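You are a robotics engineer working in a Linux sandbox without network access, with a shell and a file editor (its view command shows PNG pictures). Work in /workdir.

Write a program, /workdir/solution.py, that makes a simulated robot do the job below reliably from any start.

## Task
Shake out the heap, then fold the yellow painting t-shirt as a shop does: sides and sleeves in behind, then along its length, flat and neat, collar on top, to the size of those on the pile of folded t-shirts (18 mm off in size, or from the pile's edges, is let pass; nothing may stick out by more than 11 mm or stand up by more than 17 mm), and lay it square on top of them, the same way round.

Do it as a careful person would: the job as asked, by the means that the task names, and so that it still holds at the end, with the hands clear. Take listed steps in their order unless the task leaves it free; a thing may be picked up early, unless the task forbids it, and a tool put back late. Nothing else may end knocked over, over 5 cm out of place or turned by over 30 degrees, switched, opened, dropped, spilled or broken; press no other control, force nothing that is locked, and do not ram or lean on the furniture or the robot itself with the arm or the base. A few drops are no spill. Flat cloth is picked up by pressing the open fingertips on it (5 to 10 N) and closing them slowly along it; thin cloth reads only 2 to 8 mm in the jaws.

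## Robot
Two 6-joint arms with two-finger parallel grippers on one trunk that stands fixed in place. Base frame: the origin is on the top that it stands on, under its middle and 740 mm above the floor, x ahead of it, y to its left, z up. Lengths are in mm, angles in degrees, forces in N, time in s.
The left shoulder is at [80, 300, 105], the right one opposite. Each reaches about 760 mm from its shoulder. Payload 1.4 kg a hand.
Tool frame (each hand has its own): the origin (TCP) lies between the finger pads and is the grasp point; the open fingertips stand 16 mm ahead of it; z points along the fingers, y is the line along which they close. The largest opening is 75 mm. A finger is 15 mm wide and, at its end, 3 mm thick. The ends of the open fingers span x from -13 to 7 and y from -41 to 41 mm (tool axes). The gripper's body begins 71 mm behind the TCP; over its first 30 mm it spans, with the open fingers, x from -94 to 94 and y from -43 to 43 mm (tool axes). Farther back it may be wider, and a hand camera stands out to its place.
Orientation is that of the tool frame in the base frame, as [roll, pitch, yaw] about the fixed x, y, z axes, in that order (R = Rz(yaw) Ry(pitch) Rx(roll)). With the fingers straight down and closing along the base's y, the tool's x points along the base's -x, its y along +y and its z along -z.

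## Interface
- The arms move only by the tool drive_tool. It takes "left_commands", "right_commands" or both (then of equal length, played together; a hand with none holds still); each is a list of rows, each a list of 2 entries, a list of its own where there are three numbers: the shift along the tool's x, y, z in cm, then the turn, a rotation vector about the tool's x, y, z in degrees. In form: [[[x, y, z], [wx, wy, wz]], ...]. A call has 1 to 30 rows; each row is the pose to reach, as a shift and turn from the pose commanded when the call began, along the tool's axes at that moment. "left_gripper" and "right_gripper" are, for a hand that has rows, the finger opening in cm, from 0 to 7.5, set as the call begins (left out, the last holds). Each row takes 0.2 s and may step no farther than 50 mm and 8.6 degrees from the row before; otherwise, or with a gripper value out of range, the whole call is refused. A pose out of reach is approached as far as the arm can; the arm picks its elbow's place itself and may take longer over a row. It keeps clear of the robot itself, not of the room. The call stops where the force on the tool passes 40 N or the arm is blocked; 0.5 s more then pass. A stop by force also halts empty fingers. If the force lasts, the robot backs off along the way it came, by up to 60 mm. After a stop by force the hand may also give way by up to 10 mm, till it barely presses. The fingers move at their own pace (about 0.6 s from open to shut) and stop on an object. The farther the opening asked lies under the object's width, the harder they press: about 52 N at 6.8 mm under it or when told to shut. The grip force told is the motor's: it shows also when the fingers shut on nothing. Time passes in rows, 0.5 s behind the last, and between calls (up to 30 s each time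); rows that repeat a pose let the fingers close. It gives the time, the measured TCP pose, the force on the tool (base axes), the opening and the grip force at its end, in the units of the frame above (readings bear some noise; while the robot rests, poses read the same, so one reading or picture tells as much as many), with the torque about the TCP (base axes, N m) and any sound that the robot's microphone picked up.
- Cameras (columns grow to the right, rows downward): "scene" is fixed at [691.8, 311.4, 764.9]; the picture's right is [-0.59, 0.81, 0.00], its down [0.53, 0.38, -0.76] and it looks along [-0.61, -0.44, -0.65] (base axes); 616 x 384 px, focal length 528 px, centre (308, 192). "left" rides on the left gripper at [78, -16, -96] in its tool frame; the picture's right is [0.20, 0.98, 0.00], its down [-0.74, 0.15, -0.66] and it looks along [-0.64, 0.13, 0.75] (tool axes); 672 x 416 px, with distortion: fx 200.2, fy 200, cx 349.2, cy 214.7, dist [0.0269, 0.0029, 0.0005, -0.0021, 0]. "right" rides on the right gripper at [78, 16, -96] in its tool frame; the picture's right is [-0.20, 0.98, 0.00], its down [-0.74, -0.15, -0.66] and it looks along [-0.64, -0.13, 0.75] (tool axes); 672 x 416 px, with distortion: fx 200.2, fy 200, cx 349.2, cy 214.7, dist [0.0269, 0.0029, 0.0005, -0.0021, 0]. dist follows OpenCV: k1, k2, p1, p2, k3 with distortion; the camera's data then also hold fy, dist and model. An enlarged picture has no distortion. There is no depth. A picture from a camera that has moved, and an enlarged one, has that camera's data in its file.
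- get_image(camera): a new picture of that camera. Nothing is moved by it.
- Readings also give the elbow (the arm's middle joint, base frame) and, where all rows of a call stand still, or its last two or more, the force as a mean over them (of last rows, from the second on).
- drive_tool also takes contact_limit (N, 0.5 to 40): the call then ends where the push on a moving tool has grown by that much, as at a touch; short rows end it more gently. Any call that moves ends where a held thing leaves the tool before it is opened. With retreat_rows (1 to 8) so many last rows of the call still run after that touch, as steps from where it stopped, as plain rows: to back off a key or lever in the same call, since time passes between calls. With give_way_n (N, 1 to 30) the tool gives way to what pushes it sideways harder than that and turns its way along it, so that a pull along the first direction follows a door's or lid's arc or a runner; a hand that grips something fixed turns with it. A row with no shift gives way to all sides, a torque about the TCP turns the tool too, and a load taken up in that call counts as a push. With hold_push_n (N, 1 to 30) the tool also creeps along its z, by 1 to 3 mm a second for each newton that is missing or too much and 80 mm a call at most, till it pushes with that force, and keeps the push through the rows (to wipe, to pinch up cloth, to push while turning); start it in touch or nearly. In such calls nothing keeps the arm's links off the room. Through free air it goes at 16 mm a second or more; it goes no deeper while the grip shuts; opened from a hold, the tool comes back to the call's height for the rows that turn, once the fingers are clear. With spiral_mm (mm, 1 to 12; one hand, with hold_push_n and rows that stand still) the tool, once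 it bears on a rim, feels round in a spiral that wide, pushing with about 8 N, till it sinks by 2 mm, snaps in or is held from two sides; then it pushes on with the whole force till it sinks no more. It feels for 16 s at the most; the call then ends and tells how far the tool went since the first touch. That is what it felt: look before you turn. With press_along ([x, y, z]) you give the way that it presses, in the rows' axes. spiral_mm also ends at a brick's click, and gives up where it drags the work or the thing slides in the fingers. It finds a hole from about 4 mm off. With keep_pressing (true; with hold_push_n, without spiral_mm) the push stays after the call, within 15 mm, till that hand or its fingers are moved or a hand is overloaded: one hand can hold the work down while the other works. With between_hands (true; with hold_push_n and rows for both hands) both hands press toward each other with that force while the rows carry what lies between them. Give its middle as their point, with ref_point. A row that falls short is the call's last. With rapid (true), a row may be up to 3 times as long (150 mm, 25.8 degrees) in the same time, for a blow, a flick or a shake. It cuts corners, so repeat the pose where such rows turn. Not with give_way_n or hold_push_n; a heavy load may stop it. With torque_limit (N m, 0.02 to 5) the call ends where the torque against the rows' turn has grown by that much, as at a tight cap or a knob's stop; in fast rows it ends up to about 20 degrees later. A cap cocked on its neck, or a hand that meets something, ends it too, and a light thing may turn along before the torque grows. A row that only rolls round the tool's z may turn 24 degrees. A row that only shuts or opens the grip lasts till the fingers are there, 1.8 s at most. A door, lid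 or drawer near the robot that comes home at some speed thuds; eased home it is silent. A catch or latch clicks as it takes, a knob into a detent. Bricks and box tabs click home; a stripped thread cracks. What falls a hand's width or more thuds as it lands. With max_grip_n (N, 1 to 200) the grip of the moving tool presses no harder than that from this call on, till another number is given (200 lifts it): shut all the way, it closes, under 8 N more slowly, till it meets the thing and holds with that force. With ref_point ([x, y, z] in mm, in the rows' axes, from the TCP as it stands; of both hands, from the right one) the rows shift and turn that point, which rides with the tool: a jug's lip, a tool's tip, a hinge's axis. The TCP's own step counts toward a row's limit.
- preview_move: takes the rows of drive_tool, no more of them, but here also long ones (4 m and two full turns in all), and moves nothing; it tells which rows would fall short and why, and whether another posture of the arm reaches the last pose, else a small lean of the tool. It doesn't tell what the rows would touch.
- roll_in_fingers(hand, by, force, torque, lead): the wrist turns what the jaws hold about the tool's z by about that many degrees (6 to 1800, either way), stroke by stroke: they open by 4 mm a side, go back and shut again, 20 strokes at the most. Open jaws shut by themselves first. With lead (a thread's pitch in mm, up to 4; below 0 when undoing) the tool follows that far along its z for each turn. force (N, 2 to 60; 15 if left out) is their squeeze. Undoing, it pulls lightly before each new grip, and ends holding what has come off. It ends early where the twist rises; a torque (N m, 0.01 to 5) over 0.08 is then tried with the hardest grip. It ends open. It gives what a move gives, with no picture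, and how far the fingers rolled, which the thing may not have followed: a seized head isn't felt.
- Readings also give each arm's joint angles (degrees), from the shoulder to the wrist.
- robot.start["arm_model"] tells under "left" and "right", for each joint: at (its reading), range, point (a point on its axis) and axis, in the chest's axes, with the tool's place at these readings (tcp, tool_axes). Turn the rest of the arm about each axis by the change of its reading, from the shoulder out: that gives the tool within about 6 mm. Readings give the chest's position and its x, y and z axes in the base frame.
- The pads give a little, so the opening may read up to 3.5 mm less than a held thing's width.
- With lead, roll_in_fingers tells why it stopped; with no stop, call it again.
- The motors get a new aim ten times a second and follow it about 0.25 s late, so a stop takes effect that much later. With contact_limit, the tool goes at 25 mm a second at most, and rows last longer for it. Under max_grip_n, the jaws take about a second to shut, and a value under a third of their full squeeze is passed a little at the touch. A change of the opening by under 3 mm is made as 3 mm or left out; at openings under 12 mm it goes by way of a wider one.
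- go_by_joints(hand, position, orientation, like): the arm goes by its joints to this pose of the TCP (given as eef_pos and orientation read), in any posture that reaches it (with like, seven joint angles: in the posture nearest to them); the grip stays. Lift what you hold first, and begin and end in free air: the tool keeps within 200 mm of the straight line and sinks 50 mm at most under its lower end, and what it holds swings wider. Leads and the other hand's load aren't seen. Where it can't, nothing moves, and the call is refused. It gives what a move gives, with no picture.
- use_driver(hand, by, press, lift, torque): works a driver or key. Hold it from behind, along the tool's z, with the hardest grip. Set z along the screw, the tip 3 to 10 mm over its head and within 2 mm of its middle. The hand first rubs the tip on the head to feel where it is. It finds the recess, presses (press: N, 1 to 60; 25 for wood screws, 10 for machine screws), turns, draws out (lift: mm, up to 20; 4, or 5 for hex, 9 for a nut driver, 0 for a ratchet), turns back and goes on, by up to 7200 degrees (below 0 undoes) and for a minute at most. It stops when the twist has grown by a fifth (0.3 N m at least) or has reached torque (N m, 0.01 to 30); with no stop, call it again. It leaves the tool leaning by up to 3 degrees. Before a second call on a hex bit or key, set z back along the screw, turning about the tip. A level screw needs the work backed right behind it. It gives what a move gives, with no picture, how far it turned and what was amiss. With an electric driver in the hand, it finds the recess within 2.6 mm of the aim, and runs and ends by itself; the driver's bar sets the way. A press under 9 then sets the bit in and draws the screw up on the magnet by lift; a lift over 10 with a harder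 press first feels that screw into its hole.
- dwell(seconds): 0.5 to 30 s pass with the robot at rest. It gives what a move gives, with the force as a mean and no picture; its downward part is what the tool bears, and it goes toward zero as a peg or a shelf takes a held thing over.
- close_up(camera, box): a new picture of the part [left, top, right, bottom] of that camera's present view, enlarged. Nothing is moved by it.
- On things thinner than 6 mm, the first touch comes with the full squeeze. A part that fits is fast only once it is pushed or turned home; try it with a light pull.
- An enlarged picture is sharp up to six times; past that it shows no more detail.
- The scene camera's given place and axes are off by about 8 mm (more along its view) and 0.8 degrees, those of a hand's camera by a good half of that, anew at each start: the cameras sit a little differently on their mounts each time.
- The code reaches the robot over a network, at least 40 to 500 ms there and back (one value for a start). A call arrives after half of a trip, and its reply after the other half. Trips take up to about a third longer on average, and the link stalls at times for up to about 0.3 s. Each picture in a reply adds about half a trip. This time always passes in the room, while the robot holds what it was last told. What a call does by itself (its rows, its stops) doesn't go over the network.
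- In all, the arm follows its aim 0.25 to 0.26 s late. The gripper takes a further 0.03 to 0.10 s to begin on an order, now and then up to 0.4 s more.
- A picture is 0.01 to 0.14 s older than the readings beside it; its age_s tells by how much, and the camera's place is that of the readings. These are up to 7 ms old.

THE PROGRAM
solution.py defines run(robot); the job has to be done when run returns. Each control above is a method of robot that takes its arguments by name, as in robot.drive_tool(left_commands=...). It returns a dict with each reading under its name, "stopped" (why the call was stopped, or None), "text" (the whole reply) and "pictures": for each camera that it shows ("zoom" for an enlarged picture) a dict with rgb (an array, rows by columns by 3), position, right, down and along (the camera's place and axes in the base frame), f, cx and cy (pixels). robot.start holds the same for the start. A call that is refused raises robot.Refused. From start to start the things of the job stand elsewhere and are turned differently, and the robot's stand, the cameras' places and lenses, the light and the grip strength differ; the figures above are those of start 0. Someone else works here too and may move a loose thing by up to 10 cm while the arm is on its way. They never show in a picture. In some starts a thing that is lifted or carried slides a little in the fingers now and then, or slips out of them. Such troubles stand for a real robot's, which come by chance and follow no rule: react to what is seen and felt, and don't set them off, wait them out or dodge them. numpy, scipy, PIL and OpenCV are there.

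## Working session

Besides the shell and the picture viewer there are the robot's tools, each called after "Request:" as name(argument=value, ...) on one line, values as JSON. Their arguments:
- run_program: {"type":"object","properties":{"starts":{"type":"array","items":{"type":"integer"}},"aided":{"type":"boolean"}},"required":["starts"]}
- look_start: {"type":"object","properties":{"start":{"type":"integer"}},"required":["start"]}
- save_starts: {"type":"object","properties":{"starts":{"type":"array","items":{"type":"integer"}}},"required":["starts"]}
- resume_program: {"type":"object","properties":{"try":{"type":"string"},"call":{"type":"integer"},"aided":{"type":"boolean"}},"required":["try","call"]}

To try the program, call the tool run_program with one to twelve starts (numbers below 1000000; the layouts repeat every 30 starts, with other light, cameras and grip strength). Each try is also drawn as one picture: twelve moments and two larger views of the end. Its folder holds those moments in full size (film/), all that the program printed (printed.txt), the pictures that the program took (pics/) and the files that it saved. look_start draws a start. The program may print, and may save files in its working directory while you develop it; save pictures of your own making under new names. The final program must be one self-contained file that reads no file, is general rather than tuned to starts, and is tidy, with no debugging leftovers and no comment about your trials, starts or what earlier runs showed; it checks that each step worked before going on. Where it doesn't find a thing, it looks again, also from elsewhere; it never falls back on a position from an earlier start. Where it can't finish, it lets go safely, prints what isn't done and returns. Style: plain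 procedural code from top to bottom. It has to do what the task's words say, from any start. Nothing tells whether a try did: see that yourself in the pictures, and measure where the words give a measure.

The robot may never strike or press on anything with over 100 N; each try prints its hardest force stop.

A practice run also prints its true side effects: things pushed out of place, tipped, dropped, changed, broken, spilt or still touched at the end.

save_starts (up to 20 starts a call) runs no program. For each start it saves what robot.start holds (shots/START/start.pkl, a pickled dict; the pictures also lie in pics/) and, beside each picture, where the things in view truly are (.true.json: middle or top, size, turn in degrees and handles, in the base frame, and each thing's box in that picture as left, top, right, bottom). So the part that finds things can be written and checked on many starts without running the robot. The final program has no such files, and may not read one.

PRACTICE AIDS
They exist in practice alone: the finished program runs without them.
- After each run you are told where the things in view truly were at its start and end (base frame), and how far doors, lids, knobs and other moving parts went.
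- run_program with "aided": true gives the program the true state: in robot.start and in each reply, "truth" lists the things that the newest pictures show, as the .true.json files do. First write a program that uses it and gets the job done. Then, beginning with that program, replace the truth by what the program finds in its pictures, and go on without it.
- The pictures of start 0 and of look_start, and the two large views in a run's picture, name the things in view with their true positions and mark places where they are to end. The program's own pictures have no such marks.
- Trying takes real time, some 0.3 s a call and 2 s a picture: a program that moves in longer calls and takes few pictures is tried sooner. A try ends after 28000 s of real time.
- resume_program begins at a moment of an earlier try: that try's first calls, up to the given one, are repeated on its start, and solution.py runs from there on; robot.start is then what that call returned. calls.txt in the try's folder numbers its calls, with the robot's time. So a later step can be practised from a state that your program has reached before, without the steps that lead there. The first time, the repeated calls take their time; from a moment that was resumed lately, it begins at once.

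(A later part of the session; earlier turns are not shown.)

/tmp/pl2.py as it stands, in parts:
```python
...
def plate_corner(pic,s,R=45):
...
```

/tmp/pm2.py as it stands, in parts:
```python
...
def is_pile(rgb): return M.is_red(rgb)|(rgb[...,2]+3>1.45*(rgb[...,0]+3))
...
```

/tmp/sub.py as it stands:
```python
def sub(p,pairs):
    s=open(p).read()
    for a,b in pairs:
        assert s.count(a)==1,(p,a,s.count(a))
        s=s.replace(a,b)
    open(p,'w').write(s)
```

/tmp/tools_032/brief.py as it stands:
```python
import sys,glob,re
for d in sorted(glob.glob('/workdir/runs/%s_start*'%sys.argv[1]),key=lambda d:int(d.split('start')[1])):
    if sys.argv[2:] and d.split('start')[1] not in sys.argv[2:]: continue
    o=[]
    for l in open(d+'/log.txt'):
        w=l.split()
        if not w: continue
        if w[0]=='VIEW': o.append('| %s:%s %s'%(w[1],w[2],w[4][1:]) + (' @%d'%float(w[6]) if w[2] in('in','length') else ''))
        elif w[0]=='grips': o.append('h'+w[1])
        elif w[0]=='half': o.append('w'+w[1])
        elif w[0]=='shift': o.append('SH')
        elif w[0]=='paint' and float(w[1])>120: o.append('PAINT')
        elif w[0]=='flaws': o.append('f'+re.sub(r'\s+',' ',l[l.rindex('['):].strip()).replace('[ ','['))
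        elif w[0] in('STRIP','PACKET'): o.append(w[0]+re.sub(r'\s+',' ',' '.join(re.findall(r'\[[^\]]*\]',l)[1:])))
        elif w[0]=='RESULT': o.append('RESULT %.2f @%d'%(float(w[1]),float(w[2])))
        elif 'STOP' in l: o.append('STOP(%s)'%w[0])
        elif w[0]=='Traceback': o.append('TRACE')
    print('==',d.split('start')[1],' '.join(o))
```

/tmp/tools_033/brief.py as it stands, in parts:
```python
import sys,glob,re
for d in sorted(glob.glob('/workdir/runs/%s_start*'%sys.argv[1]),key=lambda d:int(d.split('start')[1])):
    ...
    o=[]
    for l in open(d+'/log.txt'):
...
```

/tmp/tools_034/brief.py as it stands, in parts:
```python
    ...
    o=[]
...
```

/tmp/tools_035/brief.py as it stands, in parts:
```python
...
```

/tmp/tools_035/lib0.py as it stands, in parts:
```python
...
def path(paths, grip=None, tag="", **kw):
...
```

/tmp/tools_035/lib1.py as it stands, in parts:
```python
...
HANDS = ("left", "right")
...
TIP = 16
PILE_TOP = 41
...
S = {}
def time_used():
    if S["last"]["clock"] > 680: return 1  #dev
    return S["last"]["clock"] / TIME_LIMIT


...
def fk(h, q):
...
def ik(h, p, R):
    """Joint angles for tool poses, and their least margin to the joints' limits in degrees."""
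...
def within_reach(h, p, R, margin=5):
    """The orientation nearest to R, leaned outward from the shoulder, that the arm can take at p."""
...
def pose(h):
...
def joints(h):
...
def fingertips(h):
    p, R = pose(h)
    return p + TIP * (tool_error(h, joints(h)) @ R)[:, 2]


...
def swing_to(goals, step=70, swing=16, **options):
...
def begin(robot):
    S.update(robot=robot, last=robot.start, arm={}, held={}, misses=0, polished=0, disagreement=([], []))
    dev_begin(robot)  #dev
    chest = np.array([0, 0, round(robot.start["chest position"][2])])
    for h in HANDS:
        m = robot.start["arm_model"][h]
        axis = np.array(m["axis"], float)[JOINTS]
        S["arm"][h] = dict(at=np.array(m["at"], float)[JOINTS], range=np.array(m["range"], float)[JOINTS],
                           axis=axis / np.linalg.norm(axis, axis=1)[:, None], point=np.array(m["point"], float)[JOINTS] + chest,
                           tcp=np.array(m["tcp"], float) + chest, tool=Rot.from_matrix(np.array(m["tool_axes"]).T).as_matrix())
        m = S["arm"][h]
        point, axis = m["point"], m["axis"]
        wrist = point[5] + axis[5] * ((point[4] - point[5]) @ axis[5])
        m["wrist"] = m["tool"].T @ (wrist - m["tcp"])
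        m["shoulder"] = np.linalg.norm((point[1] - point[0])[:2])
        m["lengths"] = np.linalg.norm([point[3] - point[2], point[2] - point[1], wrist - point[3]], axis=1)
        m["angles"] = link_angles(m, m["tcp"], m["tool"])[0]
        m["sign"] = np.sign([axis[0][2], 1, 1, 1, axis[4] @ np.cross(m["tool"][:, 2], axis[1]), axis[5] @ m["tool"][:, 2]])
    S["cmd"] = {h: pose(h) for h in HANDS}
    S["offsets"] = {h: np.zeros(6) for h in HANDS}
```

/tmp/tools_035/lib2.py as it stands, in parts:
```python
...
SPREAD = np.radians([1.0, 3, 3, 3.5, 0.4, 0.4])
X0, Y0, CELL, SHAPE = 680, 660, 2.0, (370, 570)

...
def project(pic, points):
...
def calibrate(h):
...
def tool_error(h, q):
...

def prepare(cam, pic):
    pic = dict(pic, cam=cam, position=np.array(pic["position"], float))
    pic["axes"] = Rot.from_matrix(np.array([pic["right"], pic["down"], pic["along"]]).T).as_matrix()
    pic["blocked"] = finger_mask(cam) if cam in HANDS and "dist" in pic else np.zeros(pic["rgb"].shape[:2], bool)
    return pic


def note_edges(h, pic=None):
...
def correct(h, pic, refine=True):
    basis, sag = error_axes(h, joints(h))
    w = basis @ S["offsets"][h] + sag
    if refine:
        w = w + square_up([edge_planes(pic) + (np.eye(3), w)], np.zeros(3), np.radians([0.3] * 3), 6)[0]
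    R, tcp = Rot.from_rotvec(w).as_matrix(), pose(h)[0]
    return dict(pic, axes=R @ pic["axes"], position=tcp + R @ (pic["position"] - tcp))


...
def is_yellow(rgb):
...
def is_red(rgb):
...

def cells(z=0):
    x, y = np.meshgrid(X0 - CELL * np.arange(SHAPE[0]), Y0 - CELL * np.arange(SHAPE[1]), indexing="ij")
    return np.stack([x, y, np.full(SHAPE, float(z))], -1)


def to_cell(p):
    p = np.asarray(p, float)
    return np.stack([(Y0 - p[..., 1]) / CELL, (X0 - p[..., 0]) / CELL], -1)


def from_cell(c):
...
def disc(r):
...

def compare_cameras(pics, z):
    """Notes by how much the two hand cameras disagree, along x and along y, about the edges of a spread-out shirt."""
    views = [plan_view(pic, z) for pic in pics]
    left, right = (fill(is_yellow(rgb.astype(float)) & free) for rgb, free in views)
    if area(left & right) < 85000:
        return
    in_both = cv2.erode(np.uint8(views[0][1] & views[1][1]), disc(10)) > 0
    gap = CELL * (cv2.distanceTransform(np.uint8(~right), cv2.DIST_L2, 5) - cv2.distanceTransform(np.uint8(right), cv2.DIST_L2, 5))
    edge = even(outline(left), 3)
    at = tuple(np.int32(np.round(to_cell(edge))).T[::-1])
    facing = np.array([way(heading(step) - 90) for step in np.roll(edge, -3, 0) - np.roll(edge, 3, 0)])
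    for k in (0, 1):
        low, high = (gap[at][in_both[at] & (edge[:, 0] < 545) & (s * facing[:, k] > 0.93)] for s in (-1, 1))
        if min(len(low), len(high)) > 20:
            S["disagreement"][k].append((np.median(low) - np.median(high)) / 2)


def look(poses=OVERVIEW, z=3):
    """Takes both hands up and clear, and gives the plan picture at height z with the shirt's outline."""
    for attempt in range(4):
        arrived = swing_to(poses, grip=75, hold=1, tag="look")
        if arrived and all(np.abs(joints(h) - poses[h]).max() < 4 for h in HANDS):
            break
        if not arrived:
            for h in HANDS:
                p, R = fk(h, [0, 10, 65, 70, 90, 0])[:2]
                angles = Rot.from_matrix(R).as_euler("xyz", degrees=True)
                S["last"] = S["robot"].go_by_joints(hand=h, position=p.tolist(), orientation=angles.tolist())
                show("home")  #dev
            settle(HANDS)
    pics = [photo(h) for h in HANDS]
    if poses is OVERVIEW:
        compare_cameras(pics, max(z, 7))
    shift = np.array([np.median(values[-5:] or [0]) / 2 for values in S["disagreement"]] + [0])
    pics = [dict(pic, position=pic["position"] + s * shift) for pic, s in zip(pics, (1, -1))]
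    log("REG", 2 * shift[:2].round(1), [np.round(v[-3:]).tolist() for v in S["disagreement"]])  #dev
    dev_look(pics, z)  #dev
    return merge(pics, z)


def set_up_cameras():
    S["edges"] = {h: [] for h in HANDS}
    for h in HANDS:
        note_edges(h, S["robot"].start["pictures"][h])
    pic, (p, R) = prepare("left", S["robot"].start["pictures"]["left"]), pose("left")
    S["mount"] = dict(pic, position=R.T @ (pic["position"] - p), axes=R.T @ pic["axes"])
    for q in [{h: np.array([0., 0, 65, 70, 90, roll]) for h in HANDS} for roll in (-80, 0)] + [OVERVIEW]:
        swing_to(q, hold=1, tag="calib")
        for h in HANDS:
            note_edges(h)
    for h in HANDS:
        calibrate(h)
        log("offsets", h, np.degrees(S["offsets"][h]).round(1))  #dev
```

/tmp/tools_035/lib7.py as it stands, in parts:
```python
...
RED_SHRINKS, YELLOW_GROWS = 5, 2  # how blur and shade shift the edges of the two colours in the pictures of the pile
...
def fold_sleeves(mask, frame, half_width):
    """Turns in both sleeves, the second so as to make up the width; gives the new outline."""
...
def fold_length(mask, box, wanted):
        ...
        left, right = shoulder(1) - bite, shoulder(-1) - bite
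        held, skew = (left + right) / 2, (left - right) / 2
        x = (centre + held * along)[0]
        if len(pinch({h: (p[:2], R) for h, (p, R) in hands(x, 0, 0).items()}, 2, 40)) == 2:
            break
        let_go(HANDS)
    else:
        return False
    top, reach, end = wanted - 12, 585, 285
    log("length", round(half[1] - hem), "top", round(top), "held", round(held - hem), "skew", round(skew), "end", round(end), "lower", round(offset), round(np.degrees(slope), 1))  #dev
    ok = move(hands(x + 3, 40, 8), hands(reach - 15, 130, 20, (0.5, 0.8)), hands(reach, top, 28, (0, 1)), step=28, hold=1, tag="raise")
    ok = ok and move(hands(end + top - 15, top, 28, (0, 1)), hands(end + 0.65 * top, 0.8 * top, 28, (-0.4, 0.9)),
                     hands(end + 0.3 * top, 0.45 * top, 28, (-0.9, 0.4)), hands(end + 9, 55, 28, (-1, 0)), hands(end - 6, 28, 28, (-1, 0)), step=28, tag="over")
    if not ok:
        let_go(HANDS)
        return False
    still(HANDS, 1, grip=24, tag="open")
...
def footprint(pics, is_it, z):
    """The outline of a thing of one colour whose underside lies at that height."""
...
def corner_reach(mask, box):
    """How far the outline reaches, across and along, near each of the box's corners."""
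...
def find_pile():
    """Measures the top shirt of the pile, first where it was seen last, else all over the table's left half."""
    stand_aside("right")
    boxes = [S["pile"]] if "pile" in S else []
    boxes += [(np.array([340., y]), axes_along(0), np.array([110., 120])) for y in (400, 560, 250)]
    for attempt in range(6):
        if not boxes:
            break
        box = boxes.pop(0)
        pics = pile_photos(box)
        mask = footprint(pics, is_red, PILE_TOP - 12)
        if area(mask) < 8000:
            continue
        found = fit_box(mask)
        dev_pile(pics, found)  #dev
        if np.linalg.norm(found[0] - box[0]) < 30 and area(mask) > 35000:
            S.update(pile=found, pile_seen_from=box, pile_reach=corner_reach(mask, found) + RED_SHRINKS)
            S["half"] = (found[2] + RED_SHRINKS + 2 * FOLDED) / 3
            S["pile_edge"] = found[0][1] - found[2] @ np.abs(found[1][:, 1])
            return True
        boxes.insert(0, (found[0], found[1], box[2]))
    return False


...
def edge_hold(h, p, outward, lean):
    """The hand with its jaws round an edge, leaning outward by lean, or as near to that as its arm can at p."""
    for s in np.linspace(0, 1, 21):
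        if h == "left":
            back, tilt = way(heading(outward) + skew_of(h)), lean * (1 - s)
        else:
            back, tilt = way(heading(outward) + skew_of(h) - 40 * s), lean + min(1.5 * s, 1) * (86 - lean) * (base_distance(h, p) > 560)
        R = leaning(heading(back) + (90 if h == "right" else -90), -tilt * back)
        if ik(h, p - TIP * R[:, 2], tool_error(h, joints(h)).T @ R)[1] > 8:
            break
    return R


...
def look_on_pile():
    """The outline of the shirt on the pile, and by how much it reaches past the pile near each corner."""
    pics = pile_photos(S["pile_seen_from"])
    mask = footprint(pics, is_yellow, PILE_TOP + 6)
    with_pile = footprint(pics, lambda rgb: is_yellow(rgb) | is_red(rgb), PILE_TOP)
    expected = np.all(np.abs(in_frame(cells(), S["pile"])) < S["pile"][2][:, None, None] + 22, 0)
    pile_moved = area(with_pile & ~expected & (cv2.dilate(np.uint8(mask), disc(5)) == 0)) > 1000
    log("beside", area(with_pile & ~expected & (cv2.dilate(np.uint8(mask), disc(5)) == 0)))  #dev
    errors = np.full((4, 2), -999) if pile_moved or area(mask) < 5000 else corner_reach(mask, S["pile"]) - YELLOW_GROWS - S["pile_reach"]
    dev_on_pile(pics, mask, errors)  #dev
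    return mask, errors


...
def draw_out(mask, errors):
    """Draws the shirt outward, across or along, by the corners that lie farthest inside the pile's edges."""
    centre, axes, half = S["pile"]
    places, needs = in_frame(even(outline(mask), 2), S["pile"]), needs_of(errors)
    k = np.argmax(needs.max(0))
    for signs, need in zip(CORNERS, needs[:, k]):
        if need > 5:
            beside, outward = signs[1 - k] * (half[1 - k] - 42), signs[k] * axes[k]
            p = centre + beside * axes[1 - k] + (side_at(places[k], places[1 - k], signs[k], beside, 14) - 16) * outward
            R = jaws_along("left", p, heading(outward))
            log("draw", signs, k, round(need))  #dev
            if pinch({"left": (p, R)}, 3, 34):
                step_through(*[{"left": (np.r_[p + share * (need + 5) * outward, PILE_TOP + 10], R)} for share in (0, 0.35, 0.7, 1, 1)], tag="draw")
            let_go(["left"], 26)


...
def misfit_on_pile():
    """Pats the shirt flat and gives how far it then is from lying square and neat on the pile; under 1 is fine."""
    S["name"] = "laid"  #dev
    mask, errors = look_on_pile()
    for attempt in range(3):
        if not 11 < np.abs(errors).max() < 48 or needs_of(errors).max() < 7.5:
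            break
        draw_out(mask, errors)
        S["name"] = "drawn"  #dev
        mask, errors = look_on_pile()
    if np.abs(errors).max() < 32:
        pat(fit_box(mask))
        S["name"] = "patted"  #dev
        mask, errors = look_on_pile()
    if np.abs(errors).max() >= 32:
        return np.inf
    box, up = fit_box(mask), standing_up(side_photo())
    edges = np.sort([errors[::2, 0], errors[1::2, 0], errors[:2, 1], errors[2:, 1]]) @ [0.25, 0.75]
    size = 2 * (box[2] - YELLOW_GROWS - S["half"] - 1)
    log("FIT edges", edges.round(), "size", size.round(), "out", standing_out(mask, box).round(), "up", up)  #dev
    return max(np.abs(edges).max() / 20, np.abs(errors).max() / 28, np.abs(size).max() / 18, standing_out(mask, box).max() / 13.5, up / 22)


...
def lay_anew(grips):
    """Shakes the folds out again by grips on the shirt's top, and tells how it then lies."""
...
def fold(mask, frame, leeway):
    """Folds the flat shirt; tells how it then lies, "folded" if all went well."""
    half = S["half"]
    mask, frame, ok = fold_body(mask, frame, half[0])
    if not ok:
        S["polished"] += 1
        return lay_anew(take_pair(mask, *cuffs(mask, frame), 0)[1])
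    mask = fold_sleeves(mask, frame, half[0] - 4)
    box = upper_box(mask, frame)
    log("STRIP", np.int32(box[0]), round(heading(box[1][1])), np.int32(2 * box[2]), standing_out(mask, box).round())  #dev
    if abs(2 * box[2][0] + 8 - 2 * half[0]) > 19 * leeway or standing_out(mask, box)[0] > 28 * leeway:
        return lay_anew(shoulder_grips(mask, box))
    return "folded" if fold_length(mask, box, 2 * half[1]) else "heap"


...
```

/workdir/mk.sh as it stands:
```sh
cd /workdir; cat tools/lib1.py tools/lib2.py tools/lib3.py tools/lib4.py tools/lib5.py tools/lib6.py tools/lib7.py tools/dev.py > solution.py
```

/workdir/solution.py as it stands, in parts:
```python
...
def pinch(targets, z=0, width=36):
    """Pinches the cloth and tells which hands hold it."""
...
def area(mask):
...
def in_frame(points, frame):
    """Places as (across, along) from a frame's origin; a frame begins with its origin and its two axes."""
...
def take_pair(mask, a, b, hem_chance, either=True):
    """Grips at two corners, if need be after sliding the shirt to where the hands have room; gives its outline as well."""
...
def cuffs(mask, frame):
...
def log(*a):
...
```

```bash
cd /workdir; cat > /tmp/e1.py <<'E'
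import sys;sys.path.insert(0,'/tmp')
from sub import sub
sub('tools/lib1.py',[
('''    p = np.asarray(p, float)
    error = tool_error(h, ik(h, p - TIP * R[:, 2], within_reach(h, p - TIP * R[:, 2], R))[0])
    p = p - TIP * (error @ within_reach(h, p - TIP * R[:, 2], error.T @ R))[:, 2]
''','''    q = ik(h, p - TIP * R[:, 2], within_reach(h, p - TIP * R[:, 2], R))[0]
    error, p = tool_error(h, q), p - tool_shift(h, q)
    p = p - TIP * (error @ within_reach(h, p - TIP * R[:, 2], error.T @ R))[:, 2]
'''),
('''    return p + TIP * (tool_error(h, joints(h)) @ R)[:, 2]
''','''    return p + tool_shift(h, joints(h)) + TIP * (tool_error(h, joints(h)) @ R)[:, 2]
'''),
("polished=0, disagreement=([], []))","polished=0, mount_errors={h: [] for h in HANDS})"),
('''        m["sign"] = np.sign(''','''        m["levers"] = levers(h, m["at"])
        m["sign"] = np.sign('''),
])
s=open('tools/lib2.py').read()
i=s.index('def compare_cameras');j=s.index('def look(')
s=s[:i]+'''def plate_corner(pic, side):
    """Where the picture shows the inner front corner of an arm's dark base plate; None if it doesn't."""
    x, y = np.meshgrid(np.arange(-70, 51), np.arange(-50, 86), indexing="ij")
    u, v = project(pic, (PLATE_CORNER + np.dstack([x, y, 0 * x])) * [1, side, 1])
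    light = np.log(cv2.remap(pic["rgb"], u, v, cv2.INTER_LINEAR).max(-1) + np.float32(10))
    free = np.float32(cv2.erode(cv2.remap(np.uint8(~pic["blocked"]), u, v, cv2.INTER_NEAREST), disc(2)))

    def mean(x0, x1, y0, y1):
        patch = np.zeros((41, 56), np.float32)
        patch[x0 + 30:x1 + 30, y0 + 10:y1 + 10] = 1
        n = cv2.matchTemplate(free, patch, cv2.TM_CCORR)
        return np.where(n > 0.25 * patch.sum(), cv2.matchTemplate(light * free, patch, cv2.TM_CCORR) / np.maximum(n, 1), np.nan)
    front, inner = mean(1, 6, 6, 45) - mean(-4, 1, 6, 45), mean(-30, -5, -5, 0) - mean(-30, -5, 0, 5)
    contrast = np.minimum(front, inner)
    i, j = np.unravel_index(np.nan_to_num(contrast + front + inner, nan=-9).argmax(), contrast.shape)
    return (PLATE_CORNER + [i - 39.5, j - 40.5, 0]) * [1, side, 1] if contrast[i, j] > 0.3 else None


def mount_error(h):
    return np.median(S["mount_errors"][h][-15:] or [np.zeros(3)], 0)


def note_mount(h, pic):
    """Works out from the two base plates by how much the camera sits off its given place on the hand."""
    left, right = plate_corner(pic, 1), plate_corner(pic, -1)
    if left is not None and right is not None:
        scale = (left - right)[1] / (2 * PLATE_CORNER[1])
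        place = PLATE_CORNER * [1, 0, 1] + (pic["position"] - (left + right) / 2) / scale
        S["mount_errors"][h].append(mount_error(h) + pose(h)[1].T @ (place - pic["position"]))


'''+s[j:]
open('tools/lib2.py','w').write(s)
sub('tools/lib2.py',[
('X0, Y0, CELL','PLATE_CORNER = np.array([95., 200, 3])\nX0, Y0, CELL'),
('''def prepare(cam''','''def levers(h, q):
    p, R, axes, points = fk(h, q)
    return np.cross([axes[0], axes[3], axes[4], R[:, 2]], p - points[[0, 3, 4, 5]])


def tool_shift(h, q):
    """How far the joints' offsets put the tool from where it is read, reckoned from the arm's home posture."""
    return S["offsets"][h][:4] @ (levers(h, q) - S["arm"][h]["levers"]) + [-2, 0, 0]


def prepare(cam'''),
('''    R, tcp = Rot.from_rotvec(w).as_matrix(), pose(h)[0]
    return dict(pic, axes=R @ pic["axes"], position=tcp + R @ (pic["position"] - tcp))
''','''    R, (tcp, tool) = Rot.from_rotvec(w).as_matrix(), pose(h)
    return dict(pic, axes=R @ pic["axes"], position=tcp + tool_shift(h, joints(h)) + R @ (pic["position"] + tool @ mount_error(h) - tcp))
'''),
('''        compare_cameras(pics, max(z, 7))
    shift = np.array([np.median(values[-5:] or [0]) / 2 for values in S["disagreement"]] + [0])
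    pics = [dict(pic, position=pic["position"] + s * shift) for pic, s in zip(pics, (1, -1))]
    log("REG", 2 * shift[:2].round(1), [np.round(v[-3:]).tolist() for v in S["disagreement"]])  #dev
''','''        for h, pic in zip(HANDS, pics):
            note_mount(h, pic)
    log("REG", [(len(S["mount_errors"][h]), np.round(S["mount_errors"][h][-1:], 1).tolist(), mount_error(h).round(1).tolist()) for h in HANDS])  #dev
'''),
('''        swing_to(q, hold=1, tag="calib")
        for h in HANDS:
            note_edges(h)
    for h in HANDS:
        calibrate(h)
''','''        swing_to(q, hold=1, tag="calib")
        pics = {h: note_edges(h) for h in HANDS}
    for h in HANDS:
        calibrate(h)
        note_mount(h, correct(h, pics[h]))
'''),
])
sub('tools/lib2.py',[('''def cells(z=0):''','''def is_pile(rgb):
    return is_red(rgb) | (rgb[..., 2] + 3 > 1.45 * (rgb[..., 0] + 3))


def cells(z=0):''')])
sub('tools/lib7.py',[
('''pile_reach=corner_reach(mask, found) + RED_SHRINKS)
''','''pile_reach=corner_reach(mask, found) + RED_SHRINKS)
            S["off_pile"] = CELL * cv2.distanceTransform(np.uint8(~footprint(pics, is_pile, 18)), cv2.DIST_L2, 5)
'''),
('''    """The outline of the shirt on the pile, and by how much it reaches past the pile near each corner."""''',
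 '''    """The outline of the shirt on the pile, by how much it reaches past the pile near each corner, and how far the pile was pushed."""'''),
('''    with_pile = footprint(pics, lambda rgb: is_yellow(rgb) | is_red(rgb), PILE_TOP)
    expected = np.all(np.abs(in_frame(cells(), S["pile"])) < S["pile"][2][:, None, None] + 22, 0)
    pile_moved = area(with_pile & ~expected & (cv2.dilate(np.uint8(mask), disc(5)) == 0)) > 1000
    log("beside", area(with_pile & ~expected & (cv2.dilate(np.uint8(mask), disc(5)) == 0)))  #dev
    errors = np.full((4, 2), -999) if pile_moved or area(mask) < 5000 else''',
'''    bare = footprint(pics, lambda rgb: is_yellow(rgb) | is_pile(rgb), 18) & ~footprint(pics, is_yellow, 18)
    pushed = max(np.sort(S["off_pile"] * bare, None)[-40] - 3, 0)
    log("pushed", pushed)  #dev
    errors = np.full((4, 2), -999) if pushed > 20 or area(mask) < 5000 else'''),
("    return mask, errors\n","    return mask, errors, pushed\n"),
('''    S["name"] = "laid"  #dev
    mask, errors = look_on_pile()
    for attempt in range(3):
        if not 11 <''','''    S["name"] = "laid"  #dev
    mask, errors, pushed = look_on_pile()
    for attempt in range(3):
        if pushed > 6 or not 11 <'''),
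('''"drawn"  #dev
        mask, errors = ''','''"drawn"  #dev
        mask, errors, pushed = '''),
('''"patted"  #dev
        mask, errors = ''','''"patted"  #dev
        mask, errors, pushed = '''),
("    return max(np.abs(edges).max() / 20, np.abs(errors).max() / 28,","    return max((np.abs(edges).max() + 0.6 * pushed) / 20, np.abs(errors).max() / 28,"),
("signs[k], beside, 14) - 16) * outward","signs[k], beside, 14) - 19) * outward"),
('''pinch({"left": (p, R)}, 3, 34):''','''pinch({"left": (p, R)}, 4, 32):'''),
("top, reach, end = wanted - 12,","top, reach, end = wanted - 10,"),
("fold_sleeves(mask, frame, half[0] - 4)","fold_sleeves(mask, frame, half[0] - 5)"),
('''        return lay_anew(take_pair(mask, *cuffs(mask, frame), 0)[1])''','''        return lay_anew(S["polished"] % 5 and take_pair(mask, *cuffs(mask, frame), 0)[1])'''),
])
E
python3 /tmp/e1.py; sh mk.sh; grep -n "disagree\|aim(" solution.py; timeout 500 python3 tools/dry.py 86 2>&1 | tail -5; grep -c Traceback /tmp/*86*/log.txt
```

```text
159:def aim(h, p, R):
187:        poses = [S["cmd"][h]] + [aim(h, *station[h]) for station in stations]
201:        goals = {h: aim(h, *goal) for h, goal in station.items()}
233:    curves = {h: joint_line(h, ik(h, *aim(h, *g))[0] if len(g) == 2 else g) for h, g in goals.items()}
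555:        if clearance({h: ik(h, *aim(h, *station[h]))[0] for h in HANDS}) > 68:
754:    tcp, R = aim(h, np.r_[p, 0], R)
Not done: the t-shirt is not yet folded and on the pile.
86 clock 695.800000000002 [390.0, 431.0] 9.0
0
```

```bash
cd /workdir; python3 - <<'E'
import sys;sys.path.insert(0,'/tmp')
from sub import sub
sub('tools/lib7.py',[('''        if ik(h, p - TIP * R[:, 2], tool_error(h, joints(h)).T @ R)[1] > 8:
''','''        q = ik(h, p - TIP * R[:, 2], R)[0]
        if ik(h, p - TIP * R[:, 2] - tool_shift(h, q), tool_error(h, q).T @ R)[1] > 8:
''')])
sub('tools/lib1.py',[('> 680: return 1','> 115: return 1')])
E
sh mk.sh; cat tools/dry.py | head -50; cat /tmp/ce.py
```

```text
"""dry run of the whole job with recorded or drawn pictures"""
import sys,os,pickle,numpy as np,cv2,glob
sys.path.insert(0,'/workdir/tools');import fake
n=sys.argv[1];os.makedirs(f'/tmp/f_start{n}',exist_ok=True);os.chdir(f'/tmp/f_start{n}');os.system('rm -f *')
M=fake.load();F=fake.Fake(M,int(n)%30);M.S['dry']=1
def L(f):
    d=pickle.load(open('/workdir/runs/'+f+'.pkl','rb'));return (d[3],None) if 'st_' in f else (d[0],d[2])
G=lambda p:[f.split('runs/')[1][:-4] for f in sorted(glob.glob('/workdir/runs/'+p))]
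seq=(sys.argv[2:] and sum([G(a) for a in sys.argv[2:]],[]) or [])+G('021_start29/0[1-6]*.pkl')+['021_start29/06_body','021_start29/06_body','021_start29/07_st_sides','021_start29/09_st_length']
state=dict(k=0);c,ang=pickle.load(open('/tmp/piles.pkl','rb'))[int(n)%30]
p0,R0=np.array(F.start['left_eef_pos']),M.Rot.from_euler('xyz',F.start['left_orientation'],degrees=True).as_matrix()
def photo(h):
    q=M.joints(h)
    for Q in (M.OVERVIEW,M.CLOSE):
        if np.abs(q-Q[h]).max()<5 and np.abs(M.joints('right')-Q['right']).max()<5:
            k=state['k'];state['k']+=h=='right';pics,held=L(seq[min(k,len(seq)-1)])
            if held: M.S['held']=held
            if h=='left': M.log('## picture',seq[min(k,len(seq)-1)])
            return pics[h=='right']
    pic=M.prepare(h,F.start['pictures'][h]);p,R=M.pose(h)
    pic=dict(pic,position=p+R@R0.T@(pic['position']-p0),axes=R@R0.T@pic['axes'],rgb=np.full((416,672,3),150,np.uint8))
    if h=='left':
        yellow=M.S.get('dragged')
        t=np.linspace(-1,1,20);e=np.vstack([np.c_[t,0*t+1],np.c_[0*t+1,-t],np.c_[-t,0*t-1],np.c_[0*t-1,t]])*([107.5,122] if not yellow else [114,117])
        u,v=M.project(pic,np.c_[c+e@[M.way(ang+90),M.way(ang)],np.full(80,57 if yellow else 32)])
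        cv2.fillPoly(pic['rgb'],[np.int32(np.round(np.c_[u,v]))],(220,170,60) if yellow else (190,70,60))
    return pic
M.photo=photo
d=M.carry
def drag(*a): r=d(*a);M.S['dragged']=1;return r
M.carry=drag
so=M.spread_out
def spread(g,*a):
    r=so(g,*a);k=seq[min(state['k'],len(seq)-1)].split('_')[-1];return k if k in('in','out') else 'out' if k=='side' else r
M.spread_out=spread
M.run(F);print(n,'clock',F.r['clock'],c,ang)
import sys,glob,cv2,numpy as np,pickle,re
sys.path.insert(0,'/workdir/tools');import fake
M=fake.load()
for d in sorted(glob.glob('/workdir/runs/%s_start*'%sys.argv[1])):
    log=open(d+'/log.txt').read()
    print(d[-12:],re.findall(r'offsets \w+ (.*)',log),re.findall(r'^REG (\[.*?\])',log,re.M)[-1])
    for name in ('top','in'):
        R=[]
        for f in sorted(glob.glob(d+'/[0-9]*_%s.pkl'%name)):
            pics,truth,held=pickle.load(open(f,'rb'))
            t=[x for x in truth if 'yellow' in x['name']][0]
            c=np.array(t['own_corners'])[:2]
            if c[:,2].max()>8 or abs(abs(c[0,1]-c[1,1])-338)>14: continue
            c=c[np.argsort(-c[:,1])][:,:2]
            row=[]
            for ps in ([pics[0]],[pics[1]],pics):
                rgb,mask=M.merge(ps,3);e=M.even(M.outline(mask),2)
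                near=[e[np.argmax(e@[-1,s]-1000*(np.linalg.norm(e-p,axis=1)>60))] for p,s in zip(c,(1,-1))]
                row.append(np.ravel(near-c))
            R.append(np.ravel(row))
        if R:
            m=np.median(R,0).round().astype(int);print('   ',name,len(R),'left cam',m[:4],'right cam',m[4:8],'merged',m[8:])
```

Request:
run_program(starts=[150,172,165], aided=true)

```text
start 150: the program ran to its end; ended at 125 s after 75 calls; force stops 0; side effects: none; picture: runs/036_start150/film.png
truly, at the start (base frame, mm): yellow painting t-shirt middle [245.0, 61.0, 35.0], its own corners (two of the hem, then the upper outer ends) [[250.0, 142.0, 2.0], [268.0, 66.0, 1.0], [147.0, 44.0, 1.0], [318.0, 122.0, 3.0]], the middle of its top edge [192.0, -30.0, 2.0], 17% lying open; folded red t-shirt middle [357.0, 412.0, 31.0], turned 97.0 degrees; folded blue t-shirt middle [345.0, 401.0, 10.0], turned 95.0 degrees
truly, at the end (base frame, mm): yellow painting t-shirt middle [355.0, -111.0, 8.0], its own corners (two of the hem, then the upper outer ends) [[532.0, 103.0, 2.0], [222.0, 140.0, 5.0], [306.0, -159.0, 1.0], [510.0, -289.0, 1.0]], the middle of its top edge [287.0, -284.0, 2.0], 74% lying open
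Not done: the t-shirt is not yet folded and on the pile.

start 172: the program ran to its end; ended at 145 s after 90 calls; force stops 0; side effects: none; picture: runs/036_start172/film.png
truly, at the start (base frame, mm): yellow painting t-shirt middle [225.0, 79.0, 35.0], its own corners (two of the hem, then the upper outer ends) [[220.0, -2.0, 2.0], [202.0, 74.0, 1.0], [323.0, 96.0, 1.0], [152.0, 18.0, 3.0]], the middle of its top edge [278.0, 170.0, 2.0], 17% lying open; folded red t-shirt middle [334.0, 450.0, 31.0], turned 69.0 degrees; folded blue t-shirt middle [324.0, 448.0, 10.0], turned 67.0 degrees
truly, at the end (base frame, mm): yellow painting t-shirt middle [469.0, 51.0, 13.0], its own corners (two of the hem, then the upper outer ends) [[364.0, 136.0, 12.0], [492.0, -75.0, 1.0], [504.0, -182.0, 27.0], [390.0, 242.0, 7.0]], the middle of its top edge [362.0, -20.0, 3.0], 36% lying open
Not done: the t-shirt is not yet folded and on the pile.

start 165: the program ran to its end; ended at 129 s after 71 calls; force stops 0; side effects: none; picture: runs/036_start165/film.png
truly, at the start (base frame, mm): yellow painting t-shirt middle [225.0, 79.0, 35.0], its own corners (two of the hem, then the upper outer ends) [[220.0, -2.0, 2.0], [202.0, 74.0, 1.0], [323.0, 96.0, 1.0], [152.0, 18.0, 3.0]], the middle of its top edge [278.0, 170.0, 2.0], 17% lying open; folded red t-shirt middle [329.0, 342.0, 31.0], turned 117.0 degrees; folded blue t-shirt middle [322.0, 334.0, 10.0], turned 114.0 degrees
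truly, at the end (base frame, mm): yellow painting t-shirt middle [389.0, -130.0, 3.0], its own corners (two of the hem, then the upper outer ends) [[163.0, 59.0, 2.0], [162.0, -238.0, 9.0], [514.0, -293.0, 1.0], [527.0, 88.0, 11.0]], the middle of its top edge [571.0, -164.0, -54.0], 82% lying open; folded red t-shirt middle [329.0, 342.0, 31.0], turned 117.0 degrees; folded blue t-shirt middle [322.0, 334.0, 10.0], turned 114.0 degrees
Not done: the t-shirt is not yet folded and on the pile.
```

```bash
cd /workdir; python3 tools/brief.py 036; grep -h "^REG\|^PILE\|^press\|^offsets\|Trace" runs/036_*/log.txt | cut -c1-200; sed -i 's/,re.findall(r.^REG.*$/)/' /tmp/ce.py; python3 /tmp/ce.py 036
```

```text
== 150 | 2:heap .14 | 3:one .26 h0.04 w171 | 4:corners .65 h0.98 w169 | 5:in .90 @92 PAINT h0 w196
== 165 | 3:heap .16 | 4:one .26 h0.02 w194 | 5:corners .60 SH | 6:corners .60 h0.42 w156
== 172 | 3:heap .16 | 4:heap .16 | 5:one .25 h0.04 w182 | 6:corners .35 h0.32 w133 | 7:corners .38 h0.05 w224
offsets left [ 0.  -3.2 -1.   0.8 -0.5  0. ]
offsets right [ 0.4 -3.3  1.8 -1.8 -0.4 -0.5]
PILE [358. 414.] 8.4 [197.6 228.2] true ([357.0, 412.0, 31.0], 7.0)
REG [(2, [[6.8, 1.3, -1.3]], [6.6, 2.1, -1.0]), (2, [[0.6, -1.0, -2.3]], [-0.0, -0.7, -2.6])]
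press t=22.9/26 | l [307 152  23] e[ 1  2 -8]/1 tilt4 F[ 4 -1 21] o45.8 g0 c417 
REG [(3, [[6.5, 0.9, 0.1]], [6.5, 1.3, -0.7]), (3, [[-1.1, -1.8, -2.4]], [-0.7, -1.0, -2.4])]
press t=43.9/120 | l [337 162  20] e[ 1  1 -5]/1 tilt3 F[ 1  0 11] o35.6 g0 | r [ 347 -159   21] e[ 0 -1 -6]/0 tilt4 F[ 1  0 14] o35.9 g0 c170 
REG [(4, [[8.4, 0.4, -0.2]], [6.7, 1.1, -0.4]), (4, [[1.6, -1.3, -2.7]], [-0.0, -1.2, -2.6])]
press t=69.4/238 | l [239 193  18] e[ 0  0 -4]/0 tilt4 F[-1 -2 15] o35.4 g0 | r [ 195 -118   19] e[ 0  0 -5]/0 tilt4 F[ 1  3 15] o35.9 g0 c65 
REG [(5, [[5.6, 0.9, -1.4]], [6.5, 0.9, -0.7]), (5, [[-0.7, -0.3, -2.4]], [-0.7, -1.0, -2.4])]
press t=98.8/336 | l [143 131  17] e[ 1  1 -5]/0 tilt4 F[ 2  1 19] o35.9 g0 | r [465 134  15] e[ -6  -6 -10]/3 tilt31 F[1 1 9] o35.9 g0 c100 
offsets left [ 0.6  1.4  1.  -1.3  0.1 -0.3]
offsets right [-0.1  4.6 -0.7 -2.7 -0.3  0.2]
PILE [328. 343.] 25.5 [202.  229.4] true ([329.0, 342.0, 31.0], 27.0)
PILE [327. 343.] 27.5 [200.4 232.4] true ([329.0, 342.0, 31.0], 27.0)
REG [(2, [[-3.3, -3.2, -0.3]], [-2.3, -3.5, -0.1]), (2, [[12.2, 2.4, -5.3]], [12.5, 1.9, -5.3])]
press t=34.6/37 | l [165  -8  24] e[ 2 -2 -8]/0 tilt2 F[ 1 -4 21] o45.9 g0 c191 
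REG [(3, [[-3.5, -2.8, 0.2]], [-3.3, -3.2, 0.0]), (3, [[13.0, 2.2, -6.6]], [12.8, 2.2, -5.4])]
press t=58.0/139 | l [301 122  21] e[ 1  2 -5]/1 tilt3 F[ 0  2 14] o36.3 g0 | r [ 277 -165   22] e[-1 -1 -5]/1 tilt5 F[ 0 -2 13] o36.0 g0 c128 
REG [(4, [[-2.0, -2.6, 0.8]], [-2.6, -3.0, 0.1]), (4, [[12.9, 0.2, -5.0]], [12.8, 1.8, -5.3])]
press t=90.4/284 | r [256 -47  23] e[ 1  1 -4]/0 tilt4 F[ 0  3 12] o24.0 g0 c255 
REG [(5, [[-3.6, -4.7, 0.8]], [-3.3, -3.2, 0.2]), (5, [[11.5, 1.6, -4.7]], [12.8, 1.6, -5.3])]
press t=103.7/309 | l [249 162  19] e[ 0  0 -2]/0 tilt2 F[ 1  1 10] o35.7 g0 | r [240 -91  23] e[-1  1 -5]/1 tilt5 F[-3  1 18] o36.0 g0 c87 
offsets left [ 0.4  0.8  0.1  0.2 -0.4 -0.5]
offsets right [ 1.   3.   1.9  3.6  0.3 -0.1]
PILE [333. 450.] -11.8 [187.2 242.2] true ([334.0, 450.0, 31.0], -21.0)
PILE [335. 453.] -20.4 [199.2 228.2] true ([334.0, 450.0, 31.0], -21.0)
REG [(2, [[-13.2, 3.4, 12.2]], [-13.0, 3.5, 12.4]), (2, [[-2.0, -5.7, 1.3]], [-1.5, -5.4, 1.1])]
press t=29.2/37 | l [230 194  16] e[ 1 -1 -1]/0 tilt0 F[-2  0  4] o45.9 g0 c409 
REG [(3, [[-13.7, 2.6, 12.6]], [-13.2, 3.4, 12.6]), (3, [[-0.1, -5.9, 1.8]], [-0.9, -5.7, 1.3])]
press t=42.8/74 | l [172 -10  22] e[ 1 -1 -7]/1 tilt1 F[ 2 -4 16] o45.9 g0 c195 
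REG [(4, [[-14.3, 4.5, 12.6]], [-13.5, 3.5, 12.6]), (4, [[0.4, -6.2, 2.0]], [-0.5, -5.8, 1.5])]
press t=65.0/181 | l [370 156  22] e[ 0  0 -7]/0 tilt1 F[ 3  0 15] o35.9 g0 | r [ 376 -120   20] e[ 1  1 -5]/0 tilt3 F[ 4  3 12] o36.0 g0 c94 
REG [(5, [[-11.4, 2.1, 11.6]], [-13.2, 3.4, 12.6]), (5, [[-0.1, -5.1, 0.5]], [-0.1, -5.7, 1.3])]
press t=93.1/304 | l [343 223  17] e[ 0  1 -2]/0 tilt4 F[2 1 8] o36.0 g0 | r [355  12  22] e[-1  0 -6]/0 tilt10 F[ 0  2 12] o35.9 g0 c67 
REG [(6, [[-12.5, 4.3, 12.4]], [-13.0, 3.5, 12.5]), (6, [[0.7, -4.2, 1.3]], [-0.1, -5.4, 1.3])]
press t=121.9/421 | l [364  77  19] e[ 1  0 -3]/0 tilt1 F[2 0 7] o35.9 g0 | r [ 317 -168   18] e[ 0  1 -3]/0 tilt4 F[ 2  2 11] o36.2 g0 c83 
036_start150 ['[ 0.  -3.2 -1.   0.8 -0.5  0. ]', '[ 0.4 -3.3  1.8 -1.8 -0.4 -0.5]']
036_start165 ['[ 0.6  1.4  1.  -1.3  0.1 -0.3]', '[-0.1  4.6 -0.7 -2.7 -0.3  0.2]']
036_start172 ['[ 0.4  0.8  0.1  0.2 -0.4 -0.5]', '[ 1.   3.   1.9  3.6  0.3 -0.1]']
```

```bash
cd /workdir; sed -i 's/> 115: return 1/> 660: return 1/' tools/lib1.py; sh mk.sh; grep -n "return 1  #dev" solution.py; timeout 500 python3 tools/dry.py 86 2>&1 | tail -2; grep -c Traceback /tmp/f_start86/log.txt
```

```text
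15:    if S["last"]["clock"] > 660: return 1  #dev
Not done: the t-shirt is not yet folded and on the pile.
86 clock 668.6000000000017 [390.0, 431.0] 9.0
0
```

Request:
run_program(starts=[180,181,182,184,185,187,189,191,194,198,200,202], aided=true)

```text
start 180: the program ran to its end; ended at 437 s after 258 calls; force stops 0; side effects: none; picture: runs/037_start180/film.png
truly, at the start (base frame, mm): yellow painting t-shirt middle [245.0, 61.0, 35.0], its own corners (two of the hem, then the upper outer ends) [[250.0, 142.0, 2.0], [268.0, 66.0, 1.0], [147.0, 44.0, 1.0], [318.0, 122.0, 3.0]], the middle of its top edge [192.0, -30.0, 2.0], 17% lying open; folded red t-shirt middle [357.0, 412.0, 31.0], turned 97.0 degrees; folded blue t-shirt middle [345.0, 401.0, 10.0], turned 95.0 degrees
truly, at the end (base frame, mm): yellow painting t-shirt middle [365.0, 418.0, 53.0], its own corners (two of the hem, then the upper outer ends) [[289.0, 397.0, 47.0], [312.0, 441.0, 49.0], [347.0, 463.0, 52.0], [338.0, 347.0, 56.0]], the middle of its top edge [241.0, 412.0, 48.0], 29% lying open
Done: the t-shirt lies folded on the pile.

start 181: the program ran to its end; ended at 491 s after 284 calls; force stops 0; side effects: none; picture: runs/037_start181/film.png
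truly, at the start (base frame, mm): yellow painting t-shirt middle [225.0, 79.0, 35.0], its own corners (two of the hem, then the upper outer ends) [[220.0, -2.0, 2.0], [202.0, 74.0, 1.0], [323.0, 96.0, 1.0], [152.0, 18.0, 3.0]], the middle of its top edge [278.0, 170.0, 2.0], 17% lying open; folded red t-shirt middle [322.0, 417.0, 31.0], turned 98.0 degrees; folded blue t-shirt middle [310.0, 406.0, 10.0], turned 95.0 degrees
truly, at the end (base frame, mm): yellow painting t-shirt middle [325.0, 420.0, 54.0], its own corners (two of the hem, then the upper outer ends) [[271.0, 330.0, 46.0], [265.0, 468.0, 60.0], [284.0, 441.0, 50.0], [322.0, 405.0, 48.0]], the middle of its top edge [220.0, 389.0, 43.0], 29% lying open
Done: the t-shirt lies folded on the pile.

start 182: the program ran to its end; ended at 691 s after 425 calls; force stops 0; side effects: none; picture: runs/037_start182/film.png
truly, at the start (base frame, mm): yellow painting t-shirt middle [245.0, 61.0, 35.0], its own corners (two of the hem, then the upper outer ends) [[250.0, 142.0, 2.0], [268.0, 66.0, 1.0], [147.0, 44.0, 1.0], [318.0, 122.0, 3.0]], the middle of its top edge [192.0, -30.0, 2.0], 17% lying open; folded red t-shirt middle [346.0, 387.0, 31.0], turned 86.0 degrees; folded blue t-shirt middle [337.0, 388.0, 10.0], turned 83.0 degrees
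truly, at the end (base frame, mm): yellow painting t-shirt middle [324.0, -29.0, 5.0], its own corners (two of the hem, then the upper outer ends) [[169.0, -169.0, 13.0], [155.0, 142.0, 13.0], [453.0, 210.0, 7.0], [464.0, -179.0, 7.0]], the middle of its top edge [542.0, -35.0, 2.0], 81% lying open
Not done: the t-shirt is not yet folded and on the pile.

start 184: the program ran to its end; ended at 665 s after 405 calls; force stops 0; side effects: none; picture: runs/037_start184/film.png
truly, at the start (base frame, mm): yellow painting t-shirt middle [225.0, 79.0, 35.0], its own corners (two of the hem, then the upper outer ends) [[220.0, -2.0, 2.0], [202.0, 74.0, 1.0], [323.0, 96.0, 1.0], [152.0, 18.0, 3.0]], the middle of its top edge [278.0, 170.0, 2.0], 17% lying open; folded red t-shirt middle [377.0, 358.0, 31.0], turned 81.0 degrees; folded blue t-shirt middle [368.0, 362.0, 10.0], turned 79.0 degrees
truly, at the end (base frame, mm): yellow painting t-shirt middle [380.0, -26.0, 3.0], its own corners (two of the hem, then the upper outer ends) [[128.0, -198.0, 8.0], [133.0, 149.0, 8.0], [529.0, 160.0, 4.0], [497.0, -272.0, 8.0]], the middle of its top edge [574.0, -26.0, -29.0], 92% lying open; folded red t-shirt middle [376.0, 357.0, 31.0], turned 81.0 degrees
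Not done: the t-shirt is not yet folded and on the pile.

start 185: the program ran to its end; ended at 754 s after 443 calls; force stops 0; side effects: none; picture: runs/037_start185/film.png
truly, at the start (base frame, mm): yellow painting t-shirt middle [225.0, 79.0, 35.0], its own corners (two of the hem, then the upper outer ends) [[220.0, -2.0, 2.0], [202.0, 74.0, 1.0], [323.0, 96.0, 1.0], [152.0, 18.0, 3.0]], the middle of its top edge [278.0, 170.0, 2.0], 17% lying open; folded red t-shirt middle [380.0, 424.0, 31.0], turned 89.0 degrees; folded blue t-shirt middle [371.0, 422.0, 10.0], turned 86.0 degrees
truly, at the end (base frame, mm): yellow painting t-shirt middle [384.0, 427.0, 55.0], its own corners (two of the hem, then the upper outer ends) [[334.0, 432.0, 50.0], [357.0, 536.0, 54.0], [378.0, 427.0, 55.0], [332.0, 353.0, 50.0]], the middle of its top edge [301.0, 437.0, 43.0], 27% lying open
Done: the t-shirt lies folded on the pile.

start 187: the program ran to its end; ended at 725 s after 366 calls; force stops 0; side effects: none; picture: runs/037_start187/film.png
truly, at the start (base frame, mm): yellow painting t-shirt middle [245.0, 61.0, 35.0], its own corners (two of the hem, then the upper outer ends) [[250.0, 142.0, 2.0], [268.0, 66.0, 1.0], [147.0, 44.0, 1.0], [318.0, 122.0, 3.0]], the middle of its top edge [192.0, -30.0, 2.0], 17% lying open; folded red t-shirt middle [367.0, 352.0, 31.0], turned 87.0 degrees; folded blue t-shirt middle [358.0, 352.0, 10.0], turned 84.0 degrees
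truly, at the end (base frame, mm): yellow painting t-shirt middle [483.0, -19.0, 17.0], its own corners (two of the hem, then the upper outer ends) [[446.0, -260.0, 2.0], [406.0, -152.0, 2.0], [431.0, 143.0, 1.0], [525.0, -91.0, 18.0]], the middle of its top edge [497.0, 119.0, 18.0], 31% lying open; folded red t-shirt middle [367.0, 352.0, 31.0], turned 87.0 degrees; folded blue t-shirt middle [358.0, 352.0, 10.0], turned 84.0 degrees
Not done: the t-shirt is not yet folded and on the pile.

start 189: the program ran to its end; ended at 830 s after 515 calls; force stops 0; side effects: none; picture: runs/037_start189/film.png
truly, at the start (base frame, mm): yellow painting t-shirt middle [225.0, 79.0, 35.0], its own corners (two of the hem, then the upper outer ends) [[220.0, -2.0, 2.0], [202.0, 74.0, 1.0], [323.0, 96.0, 1.0], [152.0, 18.0, 3.0]], the middle of its top edge [278.0, 170.0, 2.0], 17% lying open; folded red t-shirt middle [368.0, 426.0, 31.0], turned 94.0 degrees; folded blue t-shirt middle [357.0, 419.0, 10.0], turned 92.0 degrees
truly, at the end (base frame, mm): yellow painting t-shirt middle [376.0, 426.0, 54.0], its own corners (two of the hem, then the upper outer ends) [[306.0, 398.0, 47.0], [307.0, 444.0, 47.0], [333.0, 465.0, 52.0], [336.0, 385.0, 55.0]], the middle of its top edge [264.0, 406.0, 44.0], 27% lying open
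Done: the t-shirt lies folded on the pile.

start 191: the program ran to its end; ended at 667 s after 378 calls; force stops 0; side effects: none; picture: runs/037_start191/film.png
truly, at the start (base frame, mm): yellow painting t-shirt middle [225.0, 79.0, 35.0], its own corners (two of the hem, then the upper outer ends) [[220.0, -2.0, 2.0], [202.0, 74.0, 1.0], [323.0, 96.0, 1.0], [152.0, 18.0, 3.0]], the middle of its top edge [278.0, 170.0, 2.0], 17% lying open; folded red t-shirt middle [336.0, 338.0, 31.0], turned 88.0 degrees; folded blue t-shirt middle [327.0, 337.0, 10.0], turned 86.0 degrees
truly, at the end (base frame, mm): yellow painting t-shirt middle [289.0, 16.0, 5.0], its own corners (two of the hem, then the upper outer ends) [[380.0, -272.0, 7.0], [120.0, -150.0, 2.0], [185.0, 115.0, 1.0], [569.0, 48.0, 9.0]], the middle of its top edge [341.0, 211.0, 2.0], 87% lying open; folded red t-shirt middle [337.0, 335.0, 31.0], turned 86.0 degrees
Not done: the t-shirt is not yet folded and on the pile.

start 194: the program ran to its end; ended at 421 s after 265 calls; force stops 0; side effects: none; picture: runs/037_start194/film.png
truly, at the start (base frame, mm): yellow painting t-shirt middle [245.0, 61.0, 35.0], its own corners (two of the hem, then the upper outer ends) [[250.0, 142.0, 2.0], [268.0, 66.0, 1.0], [147.0, 44.0, 1.0], [318.0, 122.0, 3.0]], the middle of its top edge [192.0, -30.0, 2.0], 17% lying open; folded red t-shirt middle [336.0, 415.0, 31.0], turned 93.0 degrees; folded blue t-shirt middle [325.0, 409.0, 10.0], turned 91.0 degrees
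truly, at the end (base frame, mm): yellow painting t-shirt middle [344.0, 415.0, 53.0], its own corners (two of the hem, then the upper outer ends) [[267.0, 386.0, 51.0], [289.0, 415.0, 51.0], [309.0, 490.0, 50.0], [286.0, 380.0, 53.0]], the middle of its top edge [214.0, 397.0, 42.0], 30% lying open
Done: the t-shirt lies folded on the pile.

start 198: the program ran to its end; ended at 838 s after 525 calls; force stops 1, the hardest at 40 N; side effects: none; picture: runs/037_start198/film.png
truly, at the start (base frame, mm): yellow painting t-shirt middle [245.0, 61.0, 35.0], its own corners (two of the hem, then the upper outer ends) [[250.0, 142.0, 2.0], [268.0, 66.0, 1.0], [147.0, 44.0, 1.0], [318.0, 122.0, 3.0]], the middle of its top edge [192.0, -30.0, 2.0], 17% lying open; folded red t-shirt middle [343.0, 411.0, 31.0], turned 83.0 degrees; folded blue t-shirt middle [334.0, 415.0, 10.0], turned 80.0 degrees
truly, at the end (base frame, mm): yellow painting t-shirt middle [356.0, 406.0, 55.0], its own corners (two of the hem, then the upper outer ends) [[286.0, 387.0, 51.0], [287.0, 444.0, 54.0], [315.0, 462.0, 51.0], [324.0, 350.0, 52.0]], the middle of its top edge [250.0, 426.0, 43.0], 26% lying open
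Done: the t-shirt lies folded on the pile.

start 200: the program ran to its end; ended at 684 s after 430 calls; force stops 0; side effects: none; picture: runs/037_start200/film.png
truly, at the start (base frame, mm): yellow painting t-shirt middle [245.0, 61.0, 35.0], its own corners (two of the hem, then the upper outer ends) [[250.0, 142.0, 2.0], [268.0, 66.0, 1.0], [147.0, 44.0, 1.0], [318.0, 122.0, 3.0]], the middle of its top edge [192.0, -30.0, 2.0], 17% lying open; folded red t-shirt middle [378.0, 331.0, 31.0], turned 86.0 degrees; folded blue t-shirt middle [368.0, 331.0, 10.0], turned 84.0 degrees
truly, at the end (base frame, mm): yellow painting t-shirt middle [313.0, -18.0, 10.0], its own corners (two of the hem, then the upper outer ends) [[516.0, 142.0, 2.0], [532.0, -153.0, 2.0], [207.0, -194.0, 1.0], [194.0, 154.0, 6.0]], the middle of its top edge [194.0, -45.0, 2.0], 70% lying open; folded red t-shirt middle [377.0, 330.0, 31.0], turned 86.0 degrees; folded blue t-shirt middle [368.0, 331.0, 10.0], turned 84.0 degrees
Not done: the t-shirt is not yet folded and on the pile.

start 202: the program ran to its end; ended at 706 s after 392 calls; force stops 0; side effects: none; picture: runs/037_start202/film.png
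truly, at the start (base frame, mm): yellow painting t-shirt middle [225.0, 79.0, 35.0], its own corners (two of the hem, then the upper outer ends) [[220.0, -2.0, 2.0], [202.0, 74.0, 1.0], [323.0, 96.0, 1.0], [152.0, 18.0, 3.0]], the middle of its top edge [278.0, 170.0, 2.0], 17% lying open; folded red t-shirt middle [334.0, 450.0, 31.0], turned 69.0 degrees; folded blue t-shirt middle [324.0, 448.0, 10.0], turned 67.0 degrees
truly, at the end (base frame, mm): yellow painting t-shirt middle [309.0, -49.0, 11.0], its own corners (two of the hem, then the upper outer ends) [[132.0, -67.0, 6.0], [153.0, -16.0, 6.0], [323.0, 3.0, 1.0], [464.0, -31.0, 37.0]], the middle of its top edge [526.0, -11.0, 2.0], 54% lying open
Not done: the t-shirt is not yet folded and on the pile.
```

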